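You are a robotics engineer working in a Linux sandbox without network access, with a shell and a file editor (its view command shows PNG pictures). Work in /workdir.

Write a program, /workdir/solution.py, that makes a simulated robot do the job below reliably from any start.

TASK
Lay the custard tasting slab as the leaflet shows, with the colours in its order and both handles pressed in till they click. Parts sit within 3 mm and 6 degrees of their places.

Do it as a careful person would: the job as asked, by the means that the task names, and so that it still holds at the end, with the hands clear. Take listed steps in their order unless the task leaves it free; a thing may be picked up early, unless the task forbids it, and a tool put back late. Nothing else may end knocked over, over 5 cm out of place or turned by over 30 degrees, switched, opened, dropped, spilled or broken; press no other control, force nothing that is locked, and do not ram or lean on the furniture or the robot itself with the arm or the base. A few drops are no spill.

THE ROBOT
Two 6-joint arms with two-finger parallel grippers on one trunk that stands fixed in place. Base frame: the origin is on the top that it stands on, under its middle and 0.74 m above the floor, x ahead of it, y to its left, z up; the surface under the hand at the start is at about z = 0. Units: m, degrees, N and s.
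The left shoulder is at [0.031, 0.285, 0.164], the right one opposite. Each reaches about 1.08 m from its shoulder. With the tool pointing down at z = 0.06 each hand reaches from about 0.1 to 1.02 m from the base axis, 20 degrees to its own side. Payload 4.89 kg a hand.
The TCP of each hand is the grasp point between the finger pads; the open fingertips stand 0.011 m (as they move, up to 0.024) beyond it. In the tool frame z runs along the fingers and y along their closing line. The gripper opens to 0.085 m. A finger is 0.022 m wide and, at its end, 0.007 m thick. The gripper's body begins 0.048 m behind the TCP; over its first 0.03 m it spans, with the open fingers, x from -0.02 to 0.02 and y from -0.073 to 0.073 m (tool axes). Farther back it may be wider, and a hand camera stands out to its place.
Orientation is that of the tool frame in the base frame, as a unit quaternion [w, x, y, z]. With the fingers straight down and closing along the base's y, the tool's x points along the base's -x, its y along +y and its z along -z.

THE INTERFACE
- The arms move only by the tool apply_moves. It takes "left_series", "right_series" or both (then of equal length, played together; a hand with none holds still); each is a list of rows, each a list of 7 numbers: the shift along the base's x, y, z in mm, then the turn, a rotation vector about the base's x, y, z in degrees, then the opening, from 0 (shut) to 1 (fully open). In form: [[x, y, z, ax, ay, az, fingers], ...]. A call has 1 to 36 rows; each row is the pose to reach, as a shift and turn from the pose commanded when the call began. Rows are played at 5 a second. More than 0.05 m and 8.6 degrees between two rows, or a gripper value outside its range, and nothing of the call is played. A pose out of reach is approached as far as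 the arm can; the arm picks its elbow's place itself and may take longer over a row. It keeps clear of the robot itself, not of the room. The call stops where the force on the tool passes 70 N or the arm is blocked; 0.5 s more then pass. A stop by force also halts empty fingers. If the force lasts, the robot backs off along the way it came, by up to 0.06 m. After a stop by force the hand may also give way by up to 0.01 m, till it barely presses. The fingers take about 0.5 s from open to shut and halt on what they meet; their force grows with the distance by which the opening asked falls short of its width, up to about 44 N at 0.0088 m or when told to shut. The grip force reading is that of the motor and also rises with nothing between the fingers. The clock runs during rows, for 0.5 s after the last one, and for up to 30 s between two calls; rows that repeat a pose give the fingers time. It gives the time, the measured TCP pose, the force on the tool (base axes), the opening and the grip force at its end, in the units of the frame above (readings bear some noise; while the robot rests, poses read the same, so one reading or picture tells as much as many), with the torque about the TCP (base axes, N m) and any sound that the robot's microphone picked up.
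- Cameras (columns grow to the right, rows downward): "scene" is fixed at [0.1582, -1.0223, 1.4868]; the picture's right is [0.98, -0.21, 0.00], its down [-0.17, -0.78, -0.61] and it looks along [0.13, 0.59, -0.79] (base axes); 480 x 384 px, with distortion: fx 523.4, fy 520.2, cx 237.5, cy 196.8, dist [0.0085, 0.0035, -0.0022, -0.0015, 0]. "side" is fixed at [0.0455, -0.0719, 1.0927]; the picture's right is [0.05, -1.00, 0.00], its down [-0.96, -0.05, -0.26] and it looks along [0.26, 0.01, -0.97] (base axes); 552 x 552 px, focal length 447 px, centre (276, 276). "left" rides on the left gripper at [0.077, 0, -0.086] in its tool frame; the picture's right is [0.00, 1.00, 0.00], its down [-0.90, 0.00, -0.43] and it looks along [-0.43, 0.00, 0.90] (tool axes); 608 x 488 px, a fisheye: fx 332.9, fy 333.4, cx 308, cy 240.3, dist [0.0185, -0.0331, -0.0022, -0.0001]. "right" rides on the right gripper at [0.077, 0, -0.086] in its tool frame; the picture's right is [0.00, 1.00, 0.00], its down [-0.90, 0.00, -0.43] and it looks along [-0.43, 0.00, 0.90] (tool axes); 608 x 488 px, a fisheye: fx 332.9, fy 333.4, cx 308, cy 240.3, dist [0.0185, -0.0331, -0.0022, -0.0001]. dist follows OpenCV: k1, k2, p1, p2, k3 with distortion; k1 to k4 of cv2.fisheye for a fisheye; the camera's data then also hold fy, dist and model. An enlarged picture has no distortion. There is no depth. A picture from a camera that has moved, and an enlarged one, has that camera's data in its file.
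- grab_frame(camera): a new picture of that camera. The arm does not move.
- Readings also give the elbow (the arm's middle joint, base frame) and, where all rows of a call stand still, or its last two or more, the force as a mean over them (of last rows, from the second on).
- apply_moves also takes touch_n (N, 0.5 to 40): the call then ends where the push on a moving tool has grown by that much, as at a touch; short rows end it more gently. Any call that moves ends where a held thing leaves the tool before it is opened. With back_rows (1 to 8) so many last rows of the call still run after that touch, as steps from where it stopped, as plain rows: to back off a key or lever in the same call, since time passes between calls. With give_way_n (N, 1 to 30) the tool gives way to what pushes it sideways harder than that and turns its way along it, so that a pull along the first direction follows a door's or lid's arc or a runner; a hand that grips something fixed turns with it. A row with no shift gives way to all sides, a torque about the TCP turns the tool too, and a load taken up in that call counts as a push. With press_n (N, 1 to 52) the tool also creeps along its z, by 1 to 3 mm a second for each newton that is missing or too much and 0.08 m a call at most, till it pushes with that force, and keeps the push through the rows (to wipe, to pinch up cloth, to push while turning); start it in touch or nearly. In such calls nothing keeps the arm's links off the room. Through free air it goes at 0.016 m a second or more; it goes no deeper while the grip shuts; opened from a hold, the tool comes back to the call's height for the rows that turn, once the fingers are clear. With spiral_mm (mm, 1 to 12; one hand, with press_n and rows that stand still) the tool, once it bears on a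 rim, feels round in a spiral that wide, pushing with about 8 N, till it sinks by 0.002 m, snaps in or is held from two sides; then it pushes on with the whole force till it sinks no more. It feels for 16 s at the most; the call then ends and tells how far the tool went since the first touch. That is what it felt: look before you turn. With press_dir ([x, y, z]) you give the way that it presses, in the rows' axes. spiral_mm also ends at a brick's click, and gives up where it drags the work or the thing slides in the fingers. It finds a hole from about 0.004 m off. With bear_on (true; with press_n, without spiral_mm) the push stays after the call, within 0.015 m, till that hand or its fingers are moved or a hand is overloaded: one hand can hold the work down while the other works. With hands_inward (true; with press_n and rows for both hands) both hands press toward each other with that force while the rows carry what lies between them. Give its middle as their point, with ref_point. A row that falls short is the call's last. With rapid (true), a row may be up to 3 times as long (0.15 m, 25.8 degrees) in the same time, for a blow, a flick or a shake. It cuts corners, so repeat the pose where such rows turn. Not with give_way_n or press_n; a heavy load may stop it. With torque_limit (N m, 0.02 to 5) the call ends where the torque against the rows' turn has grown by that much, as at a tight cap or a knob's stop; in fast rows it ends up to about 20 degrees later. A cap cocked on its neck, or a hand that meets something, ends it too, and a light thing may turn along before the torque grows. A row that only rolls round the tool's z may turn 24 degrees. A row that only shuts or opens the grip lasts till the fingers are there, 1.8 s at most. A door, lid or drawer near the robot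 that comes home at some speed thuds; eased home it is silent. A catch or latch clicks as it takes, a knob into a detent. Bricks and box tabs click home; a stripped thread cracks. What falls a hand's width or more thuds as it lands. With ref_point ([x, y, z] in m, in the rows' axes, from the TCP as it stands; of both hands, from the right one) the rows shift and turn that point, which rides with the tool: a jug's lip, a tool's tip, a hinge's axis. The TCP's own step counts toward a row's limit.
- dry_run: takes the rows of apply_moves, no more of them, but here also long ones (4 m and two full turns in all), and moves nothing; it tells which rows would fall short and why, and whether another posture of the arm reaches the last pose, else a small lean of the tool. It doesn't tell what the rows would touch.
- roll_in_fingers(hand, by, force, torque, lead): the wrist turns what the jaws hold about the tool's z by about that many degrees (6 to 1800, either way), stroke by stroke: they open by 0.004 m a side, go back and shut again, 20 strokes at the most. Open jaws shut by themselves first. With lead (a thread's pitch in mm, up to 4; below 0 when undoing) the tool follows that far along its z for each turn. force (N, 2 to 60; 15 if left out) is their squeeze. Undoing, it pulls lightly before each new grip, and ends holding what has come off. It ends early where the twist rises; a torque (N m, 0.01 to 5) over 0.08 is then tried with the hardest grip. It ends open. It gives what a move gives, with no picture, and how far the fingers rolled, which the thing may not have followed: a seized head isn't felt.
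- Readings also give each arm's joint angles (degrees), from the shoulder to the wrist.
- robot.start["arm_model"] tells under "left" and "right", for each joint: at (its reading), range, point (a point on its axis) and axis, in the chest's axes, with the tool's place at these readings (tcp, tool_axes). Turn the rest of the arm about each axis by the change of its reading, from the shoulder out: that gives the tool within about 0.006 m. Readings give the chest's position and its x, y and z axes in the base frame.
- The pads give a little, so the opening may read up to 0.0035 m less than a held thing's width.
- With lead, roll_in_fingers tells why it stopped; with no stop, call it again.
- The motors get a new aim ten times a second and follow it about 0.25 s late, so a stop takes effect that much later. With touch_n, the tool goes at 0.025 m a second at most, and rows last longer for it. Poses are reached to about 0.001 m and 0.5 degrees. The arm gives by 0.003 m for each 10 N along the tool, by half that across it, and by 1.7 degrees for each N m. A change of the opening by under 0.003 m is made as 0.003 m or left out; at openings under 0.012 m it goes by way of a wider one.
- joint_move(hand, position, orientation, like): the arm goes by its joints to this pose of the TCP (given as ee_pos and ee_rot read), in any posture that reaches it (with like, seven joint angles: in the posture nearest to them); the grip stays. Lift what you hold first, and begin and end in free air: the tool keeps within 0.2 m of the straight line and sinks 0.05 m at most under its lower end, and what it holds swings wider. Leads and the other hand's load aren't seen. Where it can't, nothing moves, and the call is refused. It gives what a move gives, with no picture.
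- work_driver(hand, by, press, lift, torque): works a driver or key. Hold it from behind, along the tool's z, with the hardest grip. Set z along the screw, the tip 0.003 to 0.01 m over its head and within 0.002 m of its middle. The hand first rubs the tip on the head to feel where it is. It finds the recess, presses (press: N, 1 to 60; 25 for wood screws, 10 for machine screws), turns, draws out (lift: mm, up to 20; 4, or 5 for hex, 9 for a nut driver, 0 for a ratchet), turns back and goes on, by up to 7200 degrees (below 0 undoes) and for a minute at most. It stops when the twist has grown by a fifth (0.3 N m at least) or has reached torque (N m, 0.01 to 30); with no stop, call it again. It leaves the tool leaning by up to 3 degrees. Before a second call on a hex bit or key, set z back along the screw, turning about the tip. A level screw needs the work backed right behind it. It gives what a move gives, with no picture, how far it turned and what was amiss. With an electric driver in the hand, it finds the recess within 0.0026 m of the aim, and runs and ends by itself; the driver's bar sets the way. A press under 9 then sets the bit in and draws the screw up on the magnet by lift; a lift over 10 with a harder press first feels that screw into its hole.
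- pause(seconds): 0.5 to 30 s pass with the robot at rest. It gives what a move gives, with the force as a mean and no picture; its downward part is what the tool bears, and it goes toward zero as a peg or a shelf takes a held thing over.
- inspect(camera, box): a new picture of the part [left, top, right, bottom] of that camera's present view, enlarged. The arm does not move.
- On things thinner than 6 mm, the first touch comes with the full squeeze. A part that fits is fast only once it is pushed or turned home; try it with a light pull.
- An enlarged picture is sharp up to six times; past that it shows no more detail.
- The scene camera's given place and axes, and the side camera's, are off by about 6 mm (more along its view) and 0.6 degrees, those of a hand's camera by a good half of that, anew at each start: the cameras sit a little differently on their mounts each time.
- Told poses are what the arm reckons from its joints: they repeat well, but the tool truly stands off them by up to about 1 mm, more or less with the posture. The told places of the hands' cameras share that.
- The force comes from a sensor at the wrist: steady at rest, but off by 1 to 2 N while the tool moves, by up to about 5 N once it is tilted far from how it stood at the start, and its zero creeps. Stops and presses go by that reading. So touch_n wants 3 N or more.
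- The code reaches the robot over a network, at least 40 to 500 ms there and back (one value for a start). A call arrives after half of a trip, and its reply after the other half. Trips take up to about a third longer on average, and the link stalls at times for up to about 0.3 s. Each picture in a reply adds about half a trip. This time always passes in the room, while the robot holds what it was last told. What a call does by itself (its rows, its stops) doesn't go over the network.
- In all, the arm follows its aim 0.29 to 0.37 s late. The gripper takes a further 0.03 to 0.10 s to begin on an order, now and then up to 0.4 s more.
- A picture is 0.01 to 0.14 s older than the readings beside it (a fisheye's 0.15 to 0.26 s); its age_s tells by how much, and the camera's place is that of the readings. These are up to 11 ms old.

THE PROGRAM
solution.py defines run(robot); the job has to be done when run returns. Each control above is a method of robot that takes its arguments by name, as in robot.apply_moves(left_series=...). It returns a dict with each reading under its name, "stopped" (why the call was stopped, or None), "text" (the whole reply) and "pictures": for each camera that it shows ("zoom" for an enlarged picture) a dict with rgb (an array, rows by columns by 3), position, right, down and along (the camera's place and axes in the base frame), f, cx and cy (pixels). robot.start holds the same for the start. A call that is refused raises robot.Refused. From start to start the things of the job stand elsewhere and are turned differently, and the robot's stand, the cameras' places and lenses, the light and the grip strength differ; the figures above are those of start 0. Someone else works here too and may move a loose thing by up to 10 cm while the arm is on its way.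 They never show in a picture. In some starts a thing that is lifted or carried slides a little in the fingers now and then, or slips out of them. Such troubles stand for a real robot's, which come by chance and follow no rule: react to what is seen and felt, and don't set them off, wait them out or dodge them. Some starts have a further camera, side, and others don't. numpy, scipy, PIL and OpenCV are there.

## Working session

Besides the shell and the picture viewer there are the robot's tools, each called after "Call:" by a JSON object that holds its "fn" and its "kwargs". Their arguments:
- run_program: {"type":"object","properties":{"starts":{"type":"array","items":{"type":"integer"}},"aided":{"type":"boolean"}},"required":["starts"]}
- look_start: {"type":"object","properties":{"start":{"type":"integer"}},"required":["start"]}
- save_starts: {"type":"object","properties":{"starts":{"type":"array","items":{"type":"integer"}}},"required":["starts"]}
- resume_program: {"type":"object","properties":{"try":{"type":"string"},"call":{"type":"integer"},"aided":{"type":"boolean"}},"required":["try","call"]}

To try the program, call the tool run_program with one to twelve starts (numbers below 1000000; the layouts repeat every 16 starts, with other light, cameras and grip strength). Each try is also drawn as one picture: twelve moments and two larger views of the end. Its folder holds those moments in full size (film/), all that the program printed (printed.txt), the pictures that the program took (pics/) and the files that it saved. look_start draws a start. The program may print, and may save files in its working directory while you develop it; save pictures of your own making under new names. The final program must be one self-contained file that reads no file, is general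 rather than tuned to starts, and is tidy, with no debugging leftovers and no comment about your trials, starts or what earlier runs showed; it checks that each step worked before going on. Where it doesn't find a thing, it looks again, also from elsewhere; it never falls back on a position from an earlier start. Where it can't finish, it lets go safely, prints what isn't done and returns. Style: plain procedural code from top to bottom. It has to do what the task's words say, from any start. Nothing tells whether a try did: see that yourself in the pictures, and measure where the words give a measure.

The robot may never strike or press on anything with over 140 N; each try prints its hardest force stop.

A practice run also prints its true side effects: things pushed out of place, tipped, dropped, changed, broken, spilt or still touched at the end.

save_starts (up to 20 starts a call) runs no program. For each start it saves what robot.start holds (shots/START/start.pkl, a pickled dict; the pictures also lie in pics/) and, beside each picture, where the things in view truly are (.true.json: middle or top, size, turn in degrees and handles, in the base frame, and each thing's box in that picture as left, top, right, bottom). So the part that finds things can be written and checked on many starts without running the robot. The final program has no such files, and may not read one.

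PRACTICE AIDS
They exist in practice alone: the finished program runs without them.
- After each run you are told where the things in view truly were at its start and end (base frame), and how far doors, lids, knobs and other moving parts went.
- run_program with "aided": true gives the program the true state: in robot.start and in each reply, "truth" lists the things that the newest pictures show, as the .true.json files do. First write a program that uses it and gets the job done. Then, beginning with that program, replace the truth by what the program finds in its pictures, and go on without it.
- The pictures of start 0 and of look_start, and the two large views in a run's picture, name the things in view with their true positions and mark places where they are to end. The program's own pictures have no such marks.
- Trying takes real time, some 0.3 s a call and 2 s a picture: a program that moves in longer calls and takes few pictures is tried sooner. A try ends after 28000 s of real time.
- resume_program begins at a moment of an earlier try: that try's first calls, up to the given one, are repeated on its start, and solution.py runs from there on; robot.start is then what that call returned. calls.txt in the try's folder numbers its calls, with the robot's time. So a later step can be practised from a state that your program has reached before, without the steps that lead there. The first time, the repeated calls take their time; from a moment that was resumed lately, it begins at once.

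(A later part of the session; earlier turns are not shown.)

```bash
cd /workdir && cat src/e_search.py src/f_room.py
```

```text
# ---------------------------------------------------------------- finding things by their colours
# A tint is the mean and the spread of three mixes of log red, green and blue against the marble: warmth, purple, level.

MIXES = np.float32([[0.5, 0, -0.5], [0.64, -1, 0.36], [0, 1, 0]])
TINTS = {'wood': ((0.54, 0.04, -1.0), (0.13, 0.045, 0.65)), 'table': ((-0.06, -0.37, -0.85), (0.12, 0.07, 0.65)),
         'marble': ((0, 0, -0.1), (0.07, 0.03, 0.45)), 'dark': ((0.21, 0.09, -2.5), (0.1, 0.04, 0.45)),
         'paper': ((0.2, -0.01, -0.6), (0.1, 0.04, 0.5)), 'gold': ((1.2, -0.3, -1.2), (0.35, 0.11, 0.9)),
         'custard': ((1.28, -0.17, -1.2), (0.28, 0.17, 0.7)), 'yellow': ((0.93, -0.32, -0.5), (0.17, 0.09, 0.65)),
         'brown': ((0.66, 0.21, -2.05), (0.24, 0.065, 0.6)), 'pink': ((0.53, 1.1, -1.7), (0.15, 0.32, 0.7)),
         'green': ((0.55, -0.77, -0.85), (0.15, 0.17, 0.6)), 'blue': ((-0.3, 0, -2.0), (0.35, 0.1, 0.5)),
         'steel': ((0, 0.01, -0.5), (0.19, 0.06, 0.9)), 'glass': ((0.04, -0.07, -0.4), (0.16, 0.08, 0.75))}
LOOK_ALIKE = ({'gold', 'custard'}, {'gold', 'yellow'}, {'marble', 'steel', 'glass'}, {'paper', 'steel', 'glass'},
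              {'blue', 'steel'}, {'blue', 'dark'}, {'wood', 'dark'}, {'wood', 'paper'})
EASILY_MISTAKEN = {'spoon': np.outer((-35, 35, -70, 70, 180), Z), 'tag': [90 * Y],
                   'lid': [degrees * axis for degrees in (-90, -45, -15, 15, 45, 90) for axis in (X, Y)]}
UNSEEN = 0.18
ON_TABLE = springs((20, 20, 0.5), (0.1, 0.1, 10))


def colour_map(view, colour):
    """For each pixel, the chance that it shows the colour."""
    if not view.maps:
        features, likely = cv2.split((np.log(view.light + 0.003) - np.float32(state.white[view.hand])) @ MIXES.T), {}
        for name, (means, spreads) in TINTS.items():
            off = sum(((feature - mean) / spread) ** 2 for feature, mean, spread in zip(features, means, spreads))
            likely[name] = (1 + off / 8) ** -5.5 * ((3 if name in ('wood', 'table') else 1) / float(np.prod(spreads)))
        for name in TINTS:
            rivals = sum(likely[other] for other in TINTS if other == name or not any({name, other} <= a for a in LOOK_ALIKE))
            view.maps[name] = np.uint8(255 * likely[name] / (rivals + 0.02))
    return view.maps[colour] / np.float32(255)


def painted(view, solids):
    """The pixels that convex solids cover."""
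    mask = np.zeros(view.light.shape[:2], np.uint8)
    for vertices in solids:
        if ((vertices - view.pose[:3, 3]) @ view.pose[:3, 2] > 0.01).all():
            cv2.fillConvexPoly(mask, cv2.convexHull(np.int32(project(view, vertices).round())), 1)
    return cv2.dilate(mask, np.ones((3, 3))) > 0


def colour_clues(view, thing):
    """The maps of the thing's colours, where the fingers and the known things do not account for them.

    A thing that has fallen may show only dull or glassy sides, so for it any small patch of a foreign colour counts a little.
    """
    arm, known = view.arms[view.hand], {}
    for other in state.things:
        for vertices, colour in other.shape.pieces if other.pose is not None else ():
            known.setdefault(colour.replace('fixture', 'wood'), []).append(apply(other.pose, vertices))
    covered = painted(view, np.split(box_points(arm.pose, arm.boxes[:8])[0], 8) + known.pop('paper', []))
    foreign = (1 - colour_map(view, 'table')) * ~covered
    for colour, solids in known.items():
        where = painted(view, solids)
        foreign *= 1 - where * colour_map(view, colour)
        covered |= where & (colour not in ('marble', 'wood'))

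    def patches(image):
        return np.maximum(image - cv2.blur(image, (int(0.12 / view.pose[2, 3] * view.f),) * 2), 0)

    clues = {}
    for colour in thing.shape.probes:
        dull = colour in ('brown', 'blue', 'steel')
        chance = patches(colour_map(view, colour)) if dull else colour_map(view, colour)
        if thing.last_place is not None and (dull or thing.shape is LID):
            chance = np.maximum(chance, 0.65 * patches(foreign) * ~covered)
        clues[colour] = cv2.GaussianBlur(np.where(covered, np.maximum(chance * foreign, UNSEEN), chance), (0, 0), 1.5)
    return clues


def colour_score(form, views, clues, poses):
    """For each pose, how well the pictures show the shape's colours there."""
    scores = []
    for colour, (points, normals) in form.probes.items():
        found = weight = 0
        for view, maps in zip(views, clues):
            local = np.float32(inverse(view.pose) @ poses)
            axes, origin = local[:, :3, :3], local[:, :3, 3:]
            seen = axes @ np.float32(points.T) + origin
            pixels = (seen[:, :2] / np.maximum(seen[:, 2:], 0.01) * view.f).transpose(0, 2, 1) + view.centre
            facing = np.maximum(0, -unit((origin * axes).sum(1)) @ np.float32(normals.T))
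            values = sample(maps[colour], pixels)
            facing = np.where(np.isnan(values), 0.3 * facing, facing)
            found, weight = found + (facing * np.nan_to_num(values, nan=UNSEEN)).sum(1), weight + facing.sum(1)
        scores.append((found + UNSEEN / 5) / (weight + 0.2))
    return np.sqrt(scores[0] * np.mean(scores, axis=0))


def random_turns(spreads, count):
    return Rotation.from_rotvec(rng.normal(size=(count, 3)) * spreads, degrees=True).as_matrix()


def lowest(form, poses):
    return (poses[:, 2, :3] @ form.corners.T).min(1) + poses[:, 2, 3]


def coloured_spots(views, clues, heights):
    """For each row of heights, the point at one of them that best shows the colour in all the views."""
    spots = []
    for view, clue, some in zip(views, clues, np.array_split(heights, len(views))):
        chances = np.float64(clue.ravel() * (clue.ravel() > 0.45)) + 1e-9
        rows, columns = np.unravel_index(rng.choice(clue.size, some.shape, p=chances / chances.sum()), clue.shape)
        rays = np.dstack([(np.dstack([columns, rows]) - view.centre) / view.f, np.ones(some.shape)]) @ view.pose[:3, :3].T
        spots.append(view.pose[:3, 3] + rays * ((some - view.pose[2, 3]) / np.minimum(rays[..., 2], -0.1))[..., None])
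    spots = np.vstack(spots)
    agreement = sum(np.nan_to_num(sample(clue, project(view, spots)), nan=UNSEEN) for view, clue in zip(views, clues))
    return spots[np.arange(len(spots)), agreement.argmax(1)]


def random_poses(form, views, clues, rest, count):
    """Poses near a way of resting, or turned anyhow, that put some point of the shape where its main colour shows."""
    poses, (colour, (points, _)) = np.tile(np.eye(4), (count, 1, 1)), next(iter(form.probes.items()))
    if rest is None:
        poses[:, :3, :3] = random_turns(999, count)
    else:
        poses[:, :3, :3] = random_turns((0, 0, 999), count) @ random_turns(np.multiply((6, 6, 0), form.loose), count) @ rest[:3, :3]
    anchors = np.einsum('nij,nj->ni', poses[:, :3, :3], points[rng.integers(len(points), size=count)])
    grounds = rng.choice([0, 0, 9, 9, 9, 14, 22, 22, 30, 40, 50], (count, 12 if form.loose else 1)) * MM * form.loose
    heights = grounds + (anchors[:, 2] - lowest(form, poses))[:, None]
    poses[:, :3, 3] = coloured_spots(views, [maps[colour] for maps in clues], heights) - anchors
    return poses


def oddness(form, poses, rest):
    """A penalty for floating, sunk and tilted poses, and for those off the table."""
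    middles = poses[:, :3] @ np.append(form.middle, 1)
    tilted = 0 if rest is None else 0.6 * (1 - poses[:, 2, :3] @ rest[2, :3])
    return 40 * np.maximum(0, np.abs(lowest(form, poses) - 0.028) - 0.03) + tilted + (np.abs(middles[:, :2] - (0.41, 0.04)) > (0.3, 0.66)).any(1)


def best_distinct(form, poses, scores, count, spacing):
    """The indices of the best poses, of which no two put the shape in nearly the same place."""
    order = np.argsort(-scores)
    marks = poses[order, :3] @ np.c_[[form.middle, form.middle + Z * form.radius / 2], [1, 1]].T
    chosen = []
    while len(order) and len(chosen) < count:
        chosen.append(order[0])
        apart = np.abs(marks - marks[0]).max((1, 2)) > spacing
        order, marks = order[apart], marks[apart]
    return chosen


def likely_poses(form, views, clues, rests, count):
    """For each way of resting, up to so many poses at which the shape's colours show in the pictures."""
    found = []
    for rest in rests:
        poses = random_poses(form, views, clues, rest, 6000)
        scores = colour_score(form, views, clues, poses) - oddness(form, poses, rest)
        poses = poses[best_distinct(form, poses, scores, 8 * count, form.radius / 4)]
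        for step in np.geomspace(0.12, 0.012, 18):
            trials = np.repeat(poses, 10, axis=0)
            freedom = (np.arange(len(trials)) % 10 > 0)[:, None] * step
            middles = trials[:, :3] @ np.append(form.middle, 1)
            middles += rng.normal(size=middles.shape) * freedom * (1, 1, form.loose) * form.radius * 0.7
            trials[:, :3, :3] = random_turns(freedom * (form.loose, form.loose, 1) * 60, len(trials)) @ trials[:, :3, :3]
            trials[:, :3, 3] = middles - trials[:, :3, :3] @ form.middle
            scores = (colour_score(form, views, clues, trials) - oddness(form, trials, rest)).reshape(-1, 10)
            poses = trials[np.arange(len(poses)) * 10 + scores.argmax(1)]
        scores = scores.max(1)
        found += [poses[i] for i in best_distinct(form, poses, scores, count, form.radius / 3) if scores[i] > 0.22]
    return found


def sightings(thing, views, T):
    """In how many of the views most of the thing shows."""
    points = apply(T, thing.shape.corners)
    inside = [(np.abs(project(view, points) - view.light.shape[0] / 2) < view.light.shape[0] / 2).all(1) for view in views]
    return sum(np.mean(some & ~hidden(view, points, thing)) > 0.45 for view, some in zip(views, inside))


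def clashes(form, T):
    """Whether a known part already fills much of that place."""
    skins = [apply(other.pose, other.shape.skin) for other in state.things if other.pose is not None and other.shape.loose]
    return bool(skins) and np.mean(cKDTree(np.vstack(skins)).query(apply(T, form.skin))[0] < 3 * MM) > 0.3


def print_upward(views, T):
    """A tag's pose, turned over if its print shows in the lower half."""
    band = block(np.arange(-14, 14, 0.5), [0], np.arange(4, 12, 0.5))
    busy = np.zeros(2)
    for view, half in itertools.product(views, range(2)):
        facing = unit(view.pose[:3, 3] - T[:3, 3]) @ T[:3, 1]
        points = apply(T, (band * (1, 1, 1 - 2 * half) + (0, 1.5 * np.sign(facing), 18)) * MM)
        level = np.log(sample(view.light, project(view, points).reshape(56, 16, 2), cv2.BORDER_REPLICATE).mean(2) + 0.003)
        busy[half] += facing ** 2 * np.median(np.abs(level[2:] + level[:-2] - 2 * level[1:-1]))
    dev_log('print', busy[1] / busy[0])  # dev
    return T @ shift(z=0.036) @ turn(Y, 180) if busy[1] > 1.15 * busy[0] else T


def buried(thing, T):
    """The share of a thing that would be inside the table or the other things."""
    points = apply(T, thing.shape.skin)
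    inside = points[:, 2] < -2 * MM
    for other in state.things:
        if other is not thing and other.pose is not None:
            depths = apply(inverse(other.pose), points) @ other.shape.planes[:, :3].T + other.shape.planes[:, 3]
            inside |= (np.maximum.reduceat(depths, other.shape.firsts, axis=1) < -2 * MM).any(1)
    return inside.mean()


def find(things, views, least_support=0.7):
    """Looks in the views for things of one shape and gives poses to those that it finds."""
    thing, form = things[0], things[0].shape
    fallen = form.loose and thing.last_place is not None
    clues, found = [colour_clues(view, thing) for view in views], []
    guesses = likely_poses(form, views, clues, form.rests + (None, None) * fallen, len(things) + 2 + 2 * fallen)
    settings = (springs(5, 12), (8, 3)) if form.loose else (ON_TABLE, (24, 8) if form is SLAB else (40, 24, 8))
    fitted = [fit(thing, views, T, *settings) for T in (guesses if form.loose else guesses + [T @ turn(Z, 180) for T in guesses])]
    pivot = pose(next(iter(form.probes.values()))[0].mean(0))
    for rank, (T, support) in enumerate(sorted(fitted, key=lambda result: -result[1])):
        if form.kind in EASILY_MISTAKEN and (rank < 2 * fallen or 0.5 < support < 0.8):
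            others = [T @ pivot @ turn(rotation) @ inverse(pivot) for rotation in EASILY_MISTAKEN[form.kind]]
            T, support = best_fit(thing, views, [T, *others], springs(3, 12), (6, 3))
        colour = colour_score(form, views, clues, T[None])[0]
        dev_found(form, T, support, colour, buried(thing, T))  # dev
        if support > (least_support if form.loose else 0.55) and colour > 0.28 and sightings(thing, views, T) >= min(2, len(views)):
            found.append((support * (1 + colour) * (1 - form.loose * buried(thing, T)), T))
    for _, T in sorted(found, key=lambda entry: -entry[0]):
        missing = [thing for thing in things if thing.pose is None]
        if missing and not (form.loose and clashes(form, T)):
            missing[0].pose = print_upward(views, T) if form.kind == 'tag' else T


def take_white(hand, views, slab):
    """Takes the marble, or while the slab is not found the palest pixels, as that camera's white."""
    if slab.pose is None:
        light = views[0].light[::4, ::4].reshape(-1, 3)
        light = light[np.argsort(np.log(light + 0.003) @ (0, -1, 2))][int(0.93 * len(light)):int(0.98 * len(light))]
    else:
        points, normals = SLAB.probes['marble']
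        points = apply(slab.pose, points[normals[:, 2] > 0.9])
        light = np.vstack([sample(view.light, project(view, points)[None])[0] for view in views])
        light = light[light.max(1) <= max(0.93, np.nanpercentile(light.max(1), 15))]
    state.white[hand] = np.log(np.median(light, axis=0) + 0.003)
    for view in views:
        view.maps.clear()


def table_edge(views, starts, outward):
    """How far outward the table's green is seen to go, from these starting points."""
    grid = starts[:, None] + np.arange(0, 0.4, 0.005)[:, None] * outward
    chances = np.array([sample(colour_map(view, 'table'), project(view, grid)) for view in views])
    green = cv2.blur(np.nan_to_num(chances).max(0), (5, 1)) > 0.5
    return np.percentile([line[np.flatnonzero(row).max(initial=0)] @ outward for line, row in zip(grid, green)], 70)


def find_leaflet(leaflet, view):
    """The paper takes the colour of the light, so it is found by its edges alone."""
    guesses = [shift(x, y) @ turn(Z, -90) for x in np.arange(0.44, 0.65, 0.04) for y in np.arange(-0.2, 0.25, 0.04)]
    found = []
    for guess in guesses:
        if sightings(leaflet, [view], guess):
            T, support = fit(leaflet, [view], guess, springs((20, 20, 3), (0.5, 0.5, 3)), (30, 8))
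            shown = (np.abs(project(view, apply(T, LEAFLET.skin)) - view.light.shape[0] / 2) < view.light.shape[0] / 2).all(1)
            found.append((support * shown.mean(), T))
    merit, T = max(found, key=lambda entry: entry[0], default=(0, None))
    leaflet.pose = T if merit > 0.7 else None


def read_order(view, leaflet):
    """The flavours from left to right, as the leaflet's two pictures of the tags show them; None if they are unclear."""
    patch = block(np.arange(-4, 5), np.arange(-3, 4), [0])
    shown = np.zeros((4, 3))
    for place, height in itertools.product(range(4), (42.7, 143.1)):
        points = apply(SHEET, patch + (-37.5 + 20.5 * place, height - 4.3 * place, 0)) * MM
        light = sample(view.light, project(view, apply(leaflet.pose, points))[None], cv2.BORDER_REPLICATE)[0]
        shown[place] += MIXES @ np.log(np.median(light, axis=0) + 0.003)
    tints = np.array([TINTS[flavour][0] for flavour in FLAVOURS])
    likeness = (shown - shown.mean(0)) / shown.std(0) @ ((tints - tints.mean(0)) / tints.std(0)).T / 12
    order = linear_sum_assignment(-likeness)[1]
    dev_log('leaflet', likeness[range(4), order].sum(), order, leaflet.pose[:3, 3])  # dev
    return [FLAVOURS[i] for i in order] if likeness[range(4), order].sum() > 0.8 else None


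# ---------------------------------------------------------------- room to move

TRANSIT, BACK_OFF = 0.09, 0.05
PARKED = np.array([15, -25, 65, 40, 90, 0])
TABLE_SPOTS = block(np.arange(0.14, 0.6, 0.02), np.arange(-0.42, 0.56, 0.02), [0])
TRUNK = np.linspace((0.01, 0, 0.03), (-0.2, 0, 0.9), 25)


def surroundings(left_out=None):
    """Points on all that stands about, from the lowest to the highest."""
    absent = [left_out] + [hold.thing for hold in state.holds.values()]
    points = np.vstack([apply(thing.pose, thing.shape.skin) for thing in state.things
                        if thing.pose is not None and not any(thing is other for other in absent)])
    points = points[points[:, 2] > 2 * MM]
    return points[np.argsort(points[:, 2])]


def above(points, height):
    return points[np.searchsorted(points[:, 2], height):]


def underside(T, boxes):
    corners, radii = box_points(T, boxes)
    return (corners[:, 2] - radii).min()


def risen(T, boxes):
    """The pose, raised if need be so that the hand passes over any loose part."""
    return shift(z=max(0, TRANSIT - underside(T, boxes))) @ T


def hand_room(points, T, boxes, enough=0.02):
    """How far a hand is from the points and from the table, up to what is enough."""
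    height = underside(T, boxes)
    points = above(points, height - enough)
    low, high = (boxes[:, :3] - boxes[:, 6:]).min(0), (boxes[:, 3:6] + boxes[:, 6:]).max(0)
    near = (np.abs((points - T[:3, 3]) @ T[:3, :3] - (low + high) / 2) < (high - low) / 2 + enough).all(1)
    return box_distances(points[near], T, boxes).min(initial=min(height, enough))


def arm_room(arm, points):
    """The room that an arm has to spare from the walls, the trunk, the things and itself."""
    corners, radii = box_points(arm.pose, arm.boxes)
    centres, radii = np.vstack([corners, arm.balls]), np.append(radii, np.full(len(arm.balls), LINK_RADIUS))
    wrist = arm.balls[-5:]
    return min((state.walls - centres[:, :2] - radii[:, None]).min(), (cdist(TRUNK, centres) - radii).min() - 0.055,
               cdist(wrist, above(points, wrist[:, 2].min() - 0.1)).min(initial=wrist[:, 2].min()) - LINK_RADIUS - 0.01,
               box_distances(arm.balls[:11], arm.pose, arm.boxes).min() - 0.092)


def hands_apart(A, a_boxes, B, b_boxes):
    sides = ((*box_points(A, a_boxes, LATTICE), B, b_boxes), (*box_points(B, b_boxes, LATTICE), A, a_boxes))
    return min((box_distances(points, T, boxes) - radii).min() for points, radii, T, boxes in sides)


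def arms_apart(a, b):
    """The room between two arms; their links are given 2 cm more than their hands."""
    links = min(cdist(a.balls, b.balls).min() - LINK_RADIUS, box_distances(a.balls, b.pose, b.boxes).min(),
                box_distances(b.balls, a.pose, a.boxes).min()) - LINK_RADIUS - 0.02
    return links if links > 0.2 else min(links, hands_apart(a.pose, a.boxes, b.pose, b.boxes))


def rows_through(hand, corners):
    """Joint angles along straight legs in joint space, as far apart as rows may be."""
    rows = []
    for first, last in zip(corners, corners[1:]):
        shares = np.linspace(0, 1, 25)
        poses = [forward(hand, first + share * (last - first))[0] for share in shares]
        steps = [max(np.linalg.norm(offset) / 0.036, np.linalg.norm(rotation) / 6.5) + 1e-6
                 for offset, rotation in map(difference, poses, poses[1:])]
        run = np.append(0, np.cumsum(steps))
        rows += [first + share * (last - first) for share in np.interp(np.linspace(0, run[-1], int(run[-1]) + 2)[1:], run, shares)]
    return rows


def route(first, last, other, gap, load, tries=80):
    """Tool poses that take an arm from one stance to another, clear of everything; None if no way is found."""
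    hand, points = first.hand, surroundings()

    def spare(arm):
        return np.array([arm_room(arm, points), hand_room(points, arm.pose, arm.boxes) - 0.018,
                         underside(arm.pose, arm.boxes) - TRANSIT + 0.01, arms_apart(arm, other) - 0.02,
                         0 if load is None else (max(angle(end.pose[:3, 2], -Z) for end in (first, last)) + 10
                                                 - angle(arm.pose[:3, 2], -Z)) * MM])

    ends = [(arm.pose[:3, 3], spare(arm)) for arm in (first, last)]

    def is_clear(arm):
        needed = [np.minimum(0, room + 0.15 * max(0, np.linalg.norm(arm.pose[:3, 3] - at) - 0.03)) for at, room in ends]
        return (spare(arm) > np.minimum(*needed) - 2 * MM).all()

    def detours():
        yield []
        for height in (0.04, 0.1, 0.18):
            yield [reach(hand, shift(z=height) @ arm.pose, gap) for arm in (first, last)]
        for spread in np.linspace(0.03, 0.15, tries):
            middle = forward(hand, first.joints + rng.uniform(0.2, 0.8) * (last.joints - first.joints))[0]
            yield [reach(hand, displaced(middle, rng.normal((0, 0, spread), spread), rng.normal(0, 80 * spread, 3)), gap, load)]
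        yield [stance(hand, PARKED, gap, load)]

    for detour in detours():
        if all(arm and is_clear(arm) for arm in detour):
            arms = [stance(hand, joints, gap, load) for joints in rows_through(hand, [arm.joints for arm in (first, *detour, last)])]
            if all(map(is_clear, arms)):
                return [arm.pose for arm in arms]
    return None
```

```bash
cd /workdir && cat src/g_motion.py src/h_look.py
```

```text
# ---------------------------------------------------------------- moving the arms
# state.holds tells for each hand that holds a thing how it does so: its pose is that of the tool in the thing's frame.

def tool(hand):
    w, x, y, z = state.reply[hand + '_ee_rot']
    return pose(state.reply[hand + '_ee_pos'], Rotation.from_quat([x, y, z, w]).as_matrix())


def opening(hand):
    return round(state.reply[hand + '_grip_width'], 4)


def load(hand):
    hold = state.holds.get(hand)
    return apply(inverse(hold.pose), hold.thing.shape.corners) if hold else None


def present(hand, loaded=True):
    joints = solve(hand, tool(hand))
    if joints is None:
        joints = np.delete(state.reply[hand + '_joint angles'], 2)
    return stance(hand, joints, opening(hand), load(hand) if loaded else None)


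def has_hold(hand, width):
    return -max(1.6 * MM, min(width / 4, 5 * MM)) < opening(hand) - width < 3 * MM


def send(hand, moves, **options):
    """Plays shifts and turns as one call, and keeps track of what the hands hold."""
    rows = [[*map(float, offset / MM), *map(float, rotation), state.gaps[hand] / FULL_GAP] for offset, rotation in moves]
    try:
        state.reply = state.robot.apply_moves(**{hand + '_series': rows}, **options)
    except state.robot.Refused as refusal:
        raise Mishap(f'a move was refused: {refusal}') from None
    dev_reply(hand, rows, options)  # dev
    state.clicks += 'snap' in state.reply['text'] or 'click' in state.reply['text']
    for holder, hold in list(state.holds.items()):
        hold.thing.pose = tool(holder) @ inverse(hold.pose)
        if not has_hold(holder, hold.width):
            del state.holds[holder]
            lose(hold.thing)
            raise Mishap(f'the {hold.thing.shape.name} slipped out')


def play(hand, poses, **options):
    """Moves the tool through the poses, and tells whether a touch ended the move."""
    while poses:
        moves = list(itertools.takewhile(lambda move: np.linalg.norm(move[1]) < 150, (difference(tool(hand), T) for T in poses[:36])))
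        send(hand, moves, **options)
        if state.reply['stopped'] and 'touch_n' in options:
            return True
        offset, rotation = difference(tool(hand), poses[len(moves) - 1])
        if state.reply['stopped'] or np.linalg.norm(offset) > 0.012 or np.linalg.norm(rotation) > 4:
            raise Mishap(f'the {hand} arm did not get through: {state.reply["stopped"] or "it fell short"}')
        poses = poses[len(moves):]
    return False


def glide(hand, T, step=0.02, **options):
    """Moves the tool along a straight line, and tells whether a touch ended the move."""
    start = tool(hand)
    offset, rotation = difference(start, T)
    count = int(max(np.linalg.norm(offset) / step, np.linalg.norm(rotation) / 4)) + 1
    return play(hand, [displaced(start, offset * k / count, rotation * k / count) for k in range(1, count + 1)], **options)


def approach(hand, T):
    """Moves the tool slowly along a line that ought to be free."""
    if glide(hand, T, 0.006, touch_n=6) and np.linalg.norm(difference(tool(hand), T)[0]) > 2 * MM:
        raise Mishap(f'the {hand} hand touched something on its way')


def settle(hand, T):
    for _ in range(3):
        offset, rotation = difference(tool(hand), T)
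        if np.linalg.norm(offset) > 0.35 * MM or np.linalg.norm(rotation) > 0.3:
            glide(hand, T)


def set_fingers(hand, gap):
    state.gaps[hand] = gap
    send(hand, [(np.zeros(3), np.zeros(3))])


def travel(hand, T):
    """Takes the tool to a pose through free air, with an empty hand wide open; the other arm gives way if it must."""
    gap = opening(hand) if hand in state.holds else FULL_GAP
    last = reach(hand, T, gap, load(hand))
    if last is None:
        raise Mishap(f'the {hand} arm cannot reach its goal')
    first = stance(hand, present(hand).joints, gap, load(hand))
    poses = route(first, last, present(OTHER[hand]), gap, load(hand))
    if poses is None and OTHER[hand] not in state.holds and not is_parked(OTHER[hand]) and np.abs(last.joints - PARKED).max() > 1:
        park(OTHER[hand])
        poses = route(first, last, present(OTHER[hand]), gap, load(hand))
    if poses is None:
        raise Mishap(f'the {hand} arm finds no free way')
    state.gaps[hand] = 0 if hand in state.holds else FULL_GAP
    play(hand, poses + [T, T])


def is_parked(hand):
    return np.abs(present(hand).joints - PARKED).max() < 2


def park(hand):
    if not is_parked(hand):
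        travel(hand, forward(hand, PARKED)[0])


def make_room(hand, poses):
    """Parks the other arm if it is near where this one is about to work, or would be shut in by it."""
    other = present(OTHER[hand])
    retreat = [stance(other.hand, joints, FULL_GAP) for joints in np.linspace(other.joints, PARKED, 6)[:-1]]
    arms = filter(None, [reach(hand, T, FULL_GAP, load(hand)) for T in poses])
    if any(arms_apart(arm, other) < 0.03 for arm in arms for other in retreat):
        park(OTHER[hand])


def withdraw(hand):
    """Brings a hand out from among the things: an empty one along its fingers first, then upward."""
    if hand not in state.holds:
        glide(hand, tool(hand) @ shift(z=-BACK_OFF), 0.012)
        glide(hand, risen(tool(hand), gripper(FULL_GAP)))
    else:
        glide(hand, risen(tool(hand), present(hand).boxes), 0.012)


# ---------------------------------------------------------------- looking

def look(hand, target, radius):
    """An enlarged picture of a ball round the target, from where the hand is."""
    lens, local = state.robot.start['pictures'][hand], apply(inverse(tool(hand) @ CAMERA), target)
    size = np.array(lens['rgb'].shape[1::-1])
    half = min(lens['f'] * np.arctan(radius / np.linalg.norm(local)), size[1] / 2)
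    centre = (lens['cx'], lens['cy']) + lens['f'] * np.radians(angle(local, Z)) * unit(local[:2])
    centre = np.clip(centre, half, size - half)
    reply = state.robot.inspect(camera=hand, box=[int(edge) for edge in (*(centre - half), *(centre + half))])
    return make_view(hand, reply['pictures']['zoom'], {h: present(h, loaded=False) for h in HANDS})


def bearing(tilt, azimuth):
    return turn(Z, azimuth) @ turn(Y, tilt)


def viewpoint(hand, target, distance, drawback, others, heading=None):
    """The tool's pose for a look at the target; drawback rates the directions to look from.

    Others are stances of the other arm to keep clear of; the first is the one that it has meanwhile.
    """
    points, now, best = surroundings(), stance(hand, present(hand).joints, FULL_GAP), (np.inf, None)
    bearings = [bearing(tilt, azimuth) for tilt in (0, 15, 25, 35, 45, 55, 65) for azimuth in range(0, 360, 15 if tilt else 360)]
    for cost, B in sorted(((drawback(B[:3, 2]), B) for B in bearings), key=lambda entry: entry[0]):
        choices = []
        for scale, spin in itertools.product((1, 0.85, 1.2), range(0, 360, 30)) if cost < best[0] else ():
            T = pose(target) @ B @ shift(z=distance * scale) @ turn(Z, spin) @ turn(X, 170) @ inverse(CAMERA)
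            arm = reach(hand, T, FULL_GAP) if angle(T[:3, 2], -Z) < 60 else None
            if arm:
                effort = np.abs(arm.joints - now.joints).max() / 300 if heading is None else angle(T[:3, 1], turn(Z, heading)[:3, 1]) / 60
                choices.append((cost + effort + 3 * abs(scale - 1) + (angle(T[:3, 2], -Z) / 70) ** 2, arm))
        for total, arm in sorted(choices, key=lambda entry: entry[0]):
            if (total < best[0] and arm_room(arm, points) > 0.005 and underside(arm.pose, arm.boxes) > TRANSIT
                    and hand_room(points, arm.pose, arm.boxes, 0.04) > 0.03 and all(arms_apart(arm, other) > 0.025 for other in others)):
                total += 4 * (route(now, arm, others[0], FULL_GAP, None, tries=0) is None)
                best = min(best, (total, arm.pose), key=lambda entry: entry[0])
    if best[1] is None:
        raise Mishap(f'the {hand} hand finds no place to look from')
    return best[1]


def look_from(hand, target, radius, distance, tilt=0, azimuth=0, heading=None):
    """Goes as near to that side of the target as the arm can, and takes a picture."""
    other = present(OTHER[hand]) if OTHER[hand] in state.holds else stance(OTHER[hand], PARKED, FULL_GAP)
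    T = viewpoint(hand, target, distance, lambda line: (angle(line, bearing(tilt, azimuth)[:3, 2]) / 12) ** 2, [other], heading)
    make_room(hand, [T])
    travel(hand, T)
    return look(hand, target, radius)


def middle(thing):
    return apply(thing.pose, thing.shape.middle)


def lose(thing):
    """Forgets a thing's pose, but for where it was last."""
    if thing.pose is not None:
        thing.last_place, thing.pose = middle(thing), None


def survey(hand, centre, radius, wanted, spin=0, least_support=0.7):
    """Looks at a part of the table from all round, checks the things known there and seeks the wanted ones."""
    centre = np.array([*centre[:2], 0.02])
    views = [look_from(hand, centre, 1.2 * radius, 0.2 + radius)]
    views += [look_from(hand, centre, radius, 0.17 + radius, 35, azimuth * SIDE[hand] + spin) for azimuth in (80, 170, -100, -10)]
    doubted = []
    for thing in [thing for thing in state.things if thing.pose is not None and not thing.laid]:
        if thing.shape.kind == 'board' and np.linalg.norm(middle(thing) - centre) < 0.25:
            T, support = fit(thing, views, thing.pose, ON_TABLE, (12, 4))
        elif thing.shape.loose and sightings(thing, views, thing.pose) > 2:
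            T, support = fit(thing, views, thing.pose, springs(2, 4), (4,))
        else:
            continue
        dev_log('recheck', thing.shape.name, support, *difference(thing.pose, T))  # dev
        if support > (0.7 if thing.shape.loose else 0.55):
            thing.pose = T
        else:
            doubted.append((thing, thing.pose))
            lose(thing)
    sought = [thing for thing in state.things if any(thing is other for other in wanted + [thing for thing, _ in doubted])]
    for _, alike in itertools.groupby(sought, lambda thing: id(thing.shape)):
        find(list(alike), views, least_support)
    for thing, T in doubted:
        thing.pose = T if thing.pose is None and not (thing.shape.loose and clashes(thing.shape, T)) else thing.pose
    dev_views('survey', views, state.things)  # dev


def search(things):
    """Looks for lost things, first where they were last and then all over the table, until one of them is found."""
    spots = [thing.last_place for thing in things if thing.last_place is not None][:1]
    spots += sorted(block((0.27, 0.45), (-0.4, -0.2, 0, 0.22, 0.44), [0]), key=lambda spot: np.linalg.norm(spot - spots[0]) if spots else 0)
    for least_support, spot in itertools.product((0.78, 0.68), spots):
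        for _ in range(2):
            survey('left' if spot[1] > 0.03 else 'right', spot, 0.16, things, rng.uniform(-25, 25), least_support)
            found = [thing for thing in things if thing.pose is not None]
            if not found:
                break
            if np.linalg.norm((middle(found[0]) - spot)[:2]) < 0.1:
                return
            spot = middle(found[0])
            for thing in found:
                lose(thing)
    raise Mishap(f'no {things[0].shape.name} was found')


def register(view, spot):
    """Moves the view so that the slab round the spot lies where it is known to be, and gives that correction."""
    slab = state.slab
    T, support = fit(slab, [view], slab.pose, springs(2, 0.25), (3,), apply(inverse(slab.pose), spot))
    dev_log('register', view.hand, support, apply(T @ inverse(slab.pose), spot) - spot, difference(slab.pose, T)[1])  # dev
    if support < 0.5:
        slab.doubted = True
        raise Mishap('the slab is not where it was')
    correction = slab.pose @ inverse(T)
    view.pose = correction @ view.pose
    return correction


def read_leaflet(hand):
    """Finds the leaflet at the back of the table and gives the order of the flavours."""
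    for y, distance, tilt in ((0.03, 0.42, 45), (-0.08, 0.46, 35), (0.14, 0.46, 35), (0.03, 0.5, 55)):
        view = look_from(hand, np.array([0.6, y, 0.12]), 0.27, distance, tilt, 180, heading=0)
        find_leaflet(state.leaflet, view)
        order = state.leaflet.pose is not None and read_order(view, state.leaflet)
        dev_views('leaflet', [view], [state.leaflet])  # dev
        if order:
            return order
    raise Mishap('the leaflet could not be read')


def find_slab(hand):
    """Finds the slab, with what is laid on it, and fits the hand's camera to it."""
    slab, before = state.slab, state.slab.pose
    for spot in ((0.37, 0.03), (0.33, -0.1), (0.33, 0.16), (0.27, 0.03)):
        view = look_from(hand, np.array([*spot, 0.02]), 0.26, 0.42, heading=0)
        slab.pose = None
        if hand not in state.calibrated:
            take_white(hand, [view], slab)
        find([slab], [view])
        if slab.pose is None:
            continue
        views = [view] + [look_from(hand, slab.pose[:3, 3], 0.17, 0.3, tilt, azimuth * SIDE[hand], heading)
                          for tilt, azimuth, heading in ((25, 90, 90), (35, 180, 0), (25, -60, -90))]
        for _ in range(2):
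            share = calibrate(hand, views, slab)
            ways = [fit(slab, views, slab.pose @ turn(Z, yaw), springs((2, 2, 0.2), (0.05, 0.05, 1)), (2,)) for yaw in (0, 180)]
            slab.pose, support = max(ways, key=lambda way: way[1])
            dev_log('calibrate', hand, share, [w[1] for w in ways], slab.pose[:3, 3], *difference(np.eye(4), state.mount[hand]))  # dev
        dev_views('slab', views, [slab])  # dev
        if share > 0.7 and support > 0.7:
            take_white(hand, views, slab)
            for thing in state.things:
                if thing.laid:
                    thing.pose = slab.pose @ inverse(before) @ thing.pose
            slab.doubted = False
            state.calibrated.add(hand)
            return
        state.mount[hand] = np.eye(4)
    slab.pose = before
    raise Mishap('the slab was not found')
```

```bash
cd /workdir && cat src/i_plan.py
```

```text
# ---------------------------------------------------------------- choosing grips
# Every choice has a cost; one that cannot be done is None.

HANDING_OVER, PUTTING_ASIDE = 2.5, 8
ALL_ROUND, SLANTS, PLUMB = range(0, 360, 15), range(-45, 46, 15), (0,)


def leaning(poses):
    """The cost of the tool's tilt; a tilt along the closing line counts more."""
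    tilt, roll = np.degrees([np.arccos(np.clip(-poses[..., 2, 2], -1, 1)), np.arcsin(np.clip(np.abs(poses[..., 2, 1]), 0, 1))])
    return np.where((tilt < 63) & (roll < 33), (tilt / 45) ** 2 + (roll / 25) ** 2, np.inf)


def grips(thing, poses):
    """The grips on a thing that keep the hand upright enough when the thing has one of these poses."""
    found, kind = [], thing.shape.kind

    def pinch(point, width, depths, leans, cost=0, axes=UPRIGHT, rolls=None, rod=False, final=True, shallow=False):
        # The fingertips reach so deep beyond the point; the hand rolls about the axes' z and leans away from it.
        # A shallow grip is deepened by touch; one that is not final cannot set the thing in its place.
        point, up = np.multiply(point, MM), (poses[0] @ axes)[2]
        leanings = np.array([turn(Y, lean) @ DOWN for lean in leans])
        for roll in rolls or np.add(ALL_ROUND, np.degrees(np.arctan2(up[1], up[0]))):
            base = pose(point) @ axes @ turn(Z, roll)
            if leans in (ALL_ROUND, PLUMB):
                base = base @ turn(Y, np.degrees(np.arctan2(*(poses[0] @ base)[2, [0, 2]])))
            tools = base @ leanings
            for G, (rank, depth) in itertools.product(tools[np.isfinite(leaning(poses[:, None] @ tools).min(0))], enumerate(depths)):
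                found.append(Record(pose=G @ shift(z=depth * MM - fingertip(width * MM)), point=point, width=width * MM,
                                    rod=axes[:3, 2] * (rod and abs(G[:3, 2] @ axes[:3, 2]) < 0.64), final=final and not shallow,
                                    cost=cost + 0.2 * rank + 1.4 * shallow, shallow=shallow, fits=None))

    if kind == 'pot':
        pinch((0, 0, 30), 56.2, [15], SLANTS)
        pinch((0, 0, 12), 52.5, [10], range(60, 301, 15), 1, final=False)
    elif kind == 'lid':
        pinch((0, 0, 24.5), 16, [7, 4], SLANTS)
        pinch((0, 0, 24.5), 16, [7, 4], (-90, -75, -60, 60, 75, 90), 0.5, final=False)
        pinch((0, 0, 7.5), 56, [5, 2], ALL_ROUND, 1, final=False)
    elif kind == 'shaker':
        for z in (44, 30, 16):
            pinch((0, 0, z), 32.6, [12, 7], ALL_ROUND, (44 - z) / 150)
        pinch((0, 0, 30.6), 61.2, [10, 4], ALL_ROUND, 2, turn(X, 90), (0, 180), final=False)
    elif kind == 'tag':
        for x in (0, -13, 13):
            pinch((x, 0, 28), 3, [9, 4], SLANTS, abs(x) / 25, rolls=(0, 180))
            pinch((x, 0, 10), 3, [8, 3], range(60, 301, 15), 0.5, rolls=(0, 180), final=False)
        for off, (depths, shallow) in itertools.product(range(-20, 21, 2), (([7, 3], False), ([0.5, -0.5], True))):
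            for point, width, rolls in (((off, 0, 18), 35.2, (0, 180)), ((0, 0, 18 + 0.8 * off), 43.6, (90, 270))):
                pinch(point, width, depths, (0, 180), 1 + abs(off) / 30, turn(X, 90), rolls, final=False, shallow=shallow)
    elif kind == 'spoon':
        for z in (2, 0, -6, -12, -18, -22, -26, -32, -38, -44, -50):
            pinch((0, 0, z), 8.8, [6, 3], ALL_ROUND, abs(z + 12) / 100 + 0.3 * (z > 0), rod=True, final=z > -30)
        for z in np.arange(-52, 3, 1.5):
            pinch((0, 0, z), 8.8, [1.5, 0], PLUMB, abs(z + 12) / 100, rod=True, shallow=True)
    else:
        for slant in (0, -10, 10, -20, 20, -30, 30):
            depths = (np.array([9, 6, 4.2, 3.2]) - 11 * np.sin(np.radians(abs(slant)))) / np.cos(np.radians(slant))
            for y in (0, -10, 10, -19, 19):
                pinch((0, y, 0), 9, depths, (90 + slant, 270 + slant), abs(y) / 60, turn(X, 90), rod=True, final=abs(y) <= 10)
            for y in (-40, 40):
                pinch((0, y, -20), 9, depths, (90 + slant, 270 + slant), 1, rod=True, final=False)
        for y in (-40, 40):
            pinch((0, y, -34), 13.2, [8, 4], ALL_ROUND, 2, final=False)
    return found


def openings(grip):
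    return [max(grip.width + spare, 13 * MM) for spare in (16 * MM, 8 * MM, 5 * MM)]


def fits(grip, thing):
    """Whether only the pads meet the thing."""
    if grip.fits is None:
        grip.fits = all(box_distances(thing.shape.skin, grip.pose, gripper(gap)).min() > 0.2 * MM
                        for gap in (grip.width + 3 * MM, *openings(grip)))
    return grip.fits


def cheapest(choices, least_costs, evaluate, enough=20):
    """Nearly the best of the choices, which are evaluated in the order of a cost that each has at least."""
    found = []
    for index in np.argsort(least_costs):
        if least_costs[index] >= min((choice.cost for choice in found), default=np.inf) - 0.15 or len(found) == enough:
            break
        found += filter(None, [evaluate(choices[index])])
    return min(found, key=lambda choice: choice.cost, default=None)


def stretch(hand, position):
    return (np.linalg.norm(position - shoulder(hand)) / 0.9) ** 2


def access(hand, T, grip, scene):
    """The cost of working the fingers at a pose among the things, and how wide to open them."""
    key = hand, grip.width, tuple(T[:3].round(4).ravel())
    if key in scene.known:
        return scene.known[key]
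    scene.known[key], arms = None, []
    backed = T @ shift(z=-BACK_OFF)
    for A in (T, backed, risen(backed, gripper(FULL_GAP)), shift(z=TRANSIT) @ T):
        arms.append(reach(hand, A, openings(grip)[0]))
        if arms[-1] is None or np.abs(arms[-1].joints - arms[0].joints).max() > 50 or arm_room(arms[-1], scene.points) < 0:
            return None
    if hand_room(scene.near, T, gripper(grip.width), MM) < 0.1 * MM:
        return None
    room, gap = max((min(hand_room(scene.near, T @ shift(z=-2 * MM), gripper(gap), 0.008), (gap - grip.width) / 2) + gap / 50, gap)
                    for gap in openings(grip))
    room -= gap / 50
    if room < 1.5 * MM or any(hand_room(scene.points, arm.pose, arm.boxes, 0.01) < 4 * MM for arm in arms[1:]):
        return None
    apart = min(arms_apart(arm, stance(OTHER[hand], PARKED, FULL_GAP)) for arm in arms[::2])
    if apart < 3 * MM:
        return None
    margin = min(np.minimum(arm.joints - JOINT_LOW, JOINT_HIGH - arm.joints).min() for arm in arms)
    cost = leaning(T) + stretch(hand, T[:3, 3]) + (2 * MM / room) ** 2 + 1 / (1 + margin) + 2 * MM / apart + (arms[0].joints[5] / 400) ** 2
    scene.known[key] = Record(cost=cost, gap=gap)
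    return scene.known[key]


def scene_round(position, thing):
    points = surroundings(thing)
    return Record(points=above(points, 0.03), near=points[np.linalg.norm(points - position, axis=1) < 0.2], known={})


def seats(job):
    """The poses in which a thing is in the job's place."""
    return np.array([state.slab.pose @ job.place @ turn(Z, yaw) for yaw in job.yaws])


def destination(thing, job):
    """What stands round the job's place, its seats, and the grips with which the thing might be set down there."""
    goals = seats(job)
    there = scene_round(goals[0, :3, 3], thing)
    there.goals, there.grips = goals, [grip for grip in grips(thing, goals[:1]) if grip.final]
    there.least_costs = placing_leans(there.grips, goals) + [grip.cost for grip in there.grips]
    return there


def placing(hand, grip, there):
    """The best way to set a thing down with a grip."""
    def evaluate(goal):
        way = access(hand, goal @ grip.pose, grip, there)
        return way and Record(cost=way.cost, gap=way.gap, goal=goal)

    least = leaning(there.goals @ grip.pose) + stretch(hand, there.goals[0, :3, 3])
    return cheapest(there.goals, least, evaluate) if grip.final else None


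def placing_leans(choices, goals):
    poses = np.array([grip.pose for grip in choices])
    return np.where([grip.final for grip in choices], leaning(goals[:, None] @ poses).min(0), np.inf)


def meeting_poses(giver, held, grip):
    """Poses in the air for a thing that one hand holds and the other is to take."""
    a, b = held.pose[:3, 2], grip.pose[:3, 2]
    between = pose(axes=np.array([unit(cross(b - a, a + b)), unit(b - a), unit(a + b)]).T)
    for x, y, yaw, pitch in itertools.product((0.24, 0.31), (0, -0.08, 0.08), (0, -25, 25), (0, -20, 20)):
        yield shift(x, y, 0.16) @ turn(Y, pitch) @ turn(Z, yaw + 180 * (giver == 'right')) @ DOWN @ inverse(between)


def can_meet(giver, held, grip, T, points):
    arms = [reach(hand, T @ G @ shift(z=-back), FULL_GAP if back else width) for back in (0, 0.1)
            for hand, G, width in ((giver, held.pose, held.width), (OTHER[giver], grip.pose, grip.width))]
    return (all(arms) and max(np.abs(arms[k].joints - arms[k + 2].joints).max() for k in (0, 1)) < 50
            and all(arm_room(arm, points) > 0.01 and hand_room(points, arm.pose, arm.boxes, 0.03) > 0.02 for arm in arms)
            and arms_apart(*arms[:2]) > 2 * MM)


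def handing_over(giver, held, thing, there, near=None):
    """The best way to pass a thing to the other hand; with near, just where it is and with a grip much like that one."""
    def evaluate(grip):
        room = min(hands_apart(held.pose, gripper(a), grip.pose, gripper(b))
                   for a, b in ((held.width, openings(grip)[0]), (openings(held)[1], grip.width)))
        way = room > enough and fits(grip, thing) and placing(OTHER[giver], grip, there)
        for T in () if not way else [thing.pose] if near else meeting_poses(giver, held, grip):
            if can_meet(giver, held, grip, T, there.points):
                return Record(cost=HANDING_OVER + grip.cost + way.cost + (3 * MM / room) ** 2, grip=grip, pose=T)
        return None

    poses, enough = np.array([grip.pose for grip in there.grips]), (1.5 if near else 3) * MM
    suited = np.abs(poses[:, :3, 2] @ held.pose[:3, 2]) < np.cos(np.radians(55))
    if near:
        suited &= (poses[:, :3, :3] * near.pose[:3, :3]).sum(1).min(1) > np.cos(np.radians(35))
    pads = box_points(np.eye(4), gripper(there.grips[0].width)[[0, 4]], LATTICE)[0][::3]
    pads = pads @ poses[suited, :3, :3].transpose(0, 2, 1) + poses[suited, None, :3, 3]
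    rooms = np.zeros(len(poses))
    rooms[suited] = box_distances(pads.reshape(-1, 3), held.pose, gripper(held.width)).reshape(pads.shape[:2]).min(1)
    least = HANDING_OVER + there.least_costs + stretch(OTHER[giver], there.goals[0, :3, 3]) + (3 * MM / np.maximum(rooms, MM)) ** 2
    return cheapest(there.grips, np.where(rooms > enough, least, np.inf), evaluate, 5)


def plan_pick(thing, job):
    """The best hand and grip to pick a thing up with, so that it gets to its place directly, by a hand-over or by way of the table."""
    choices, here, there = grips(thing, thing.pose[None]), scene_round(middle(thing), thing), destination(thing, job)

    def evaluate(choice):
        hand, grip, onward = choice
        first = fits(grip, thing) and access(hand, thing.pose @ grip.pose, grip, here)
        then = first and onward(hand, grip)
        return then and Record(cost=grip.cost + first.cost + then.cost, hand=hand, grip=grip, gap=first.gap)

    if not choices:
        return None
    picking = leaning(thing.pose @ np.array([grip.pose for grip in choices])) + [grip.cost for grip in choices]
    ways, least, spot = [], [], there.goals[0, :3, 3]
    for hand in HANDS:
        for onward, cost in ((lambda hand, grip: placing(hand, grip, there), placing_leans(choices, there.goals) + stretch(hand, spot)),
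                             (lambda hand, grip: handing_over(hand, grip, thing, there), HANDING_OVER + 0.3 + stretch(OTHER[hand], spot)),
                             (lambda hand, grip: Record(cost=PUTTING_ASIDE), PUTTING_ASIDE)):
            ways += [(hand, grip, onward) for grip in choices]
            least += [picking + stretch(hand, middle(thing)) + cost]
    return cheapest(ways, np.concatenate(least), evaluate)




def drag_offsets(thing):
    """Level shifts along which nothing stops the thing and that leave it freer, the best first."""
    form = thing.shape
    core = apply(thing.pose, form.skin - np.clip(form.skin - form.middle, -3 * MM, 3 * MM))[::3]
    points = above(surroundings(thing), apply(thing.pose, form.corners)[:, 2].min() + 3 * MM)
    solids, ground_plan = cKDTree(points), cKDTree(points[:, :2])
    least_room = min(2 * MM, solids.query(core)[0].min() / 2)

    def freedom(offset):
        return np.minimum(ground_plan.query((core + offset)[:, :2])[0], 0.03).mean() - 0.03 * np.linalg.norm(offset)

    def is_open(offset):
        return solids.query(core + offset)[0].min() > least_room and cdist([middle(thing) + offset], TABLE_SPOTS).min() < 0.05

    lines = [np.arange(0.005, 0.18, 0.005)[:, None] * (state.slab.pose @ turn(Z, azimuth))[:3, 0] for azimuth in range(0, 360, 3)]
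    offsets = [max(itertools.takewhile(is_open, line), key=freedom, default=0 * Z) for line in lines]
    return sorted((offset for offset in offsets if freedom(offset) > freedom(0 * Z) + MM), key=freedom, reverse=True)


def plan_drag(thing):
    """A hand, a pose for its shut fingertips on top of the thing, and a shift that drags the thing to a freer spot."""
    skin, points = apply(thing.pose, thing.shape.skin), surroundings(thing)
    presses = []
    for point in skin[rng.integers(len(skin), size=300)] + rng.uniform(-4, 4, (300, 3)) * MM:
        T = pose(point * (1, 1, 0)) @ turn(Z, rng.uniform(0, 360))
        top = skin[(np.abs(apply(inverse(T), skin)[:, :2]) < (11 * MM, 7 * MM)).all(1), 2].max()
        presses.append(T @ shift(z=top + fingertip(0)) @ DOWN)
    presses.sort(key=lambda T: np.linalg.norm((T[:3, 3] - middle(thing))[:2]))
    presses = [T for T in presses if hand_room(points, T, gripper(0)) > MM]
    hands = sorted(HANDS, key=lambda hand: stretch(hand, middle(thing)))
    for offset, hand, T in itertools.product(drag_offsets(thing), hands, presses):
        arms = (reach(hand, pose(share * offset + lift * Z) @ T, 0) for lift in (0, TRANSIT) for share in np.linspace(1, 0, 12))
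        if all(arm and hand_room(points, arm.pose, arm.boxes) > MM and arm_room(arm, points) > 0 and abs(arm.joints[5]) < 140 for arm in arms):
            return Record(hand=hand, pose=T, offset=offset)
    return None
```

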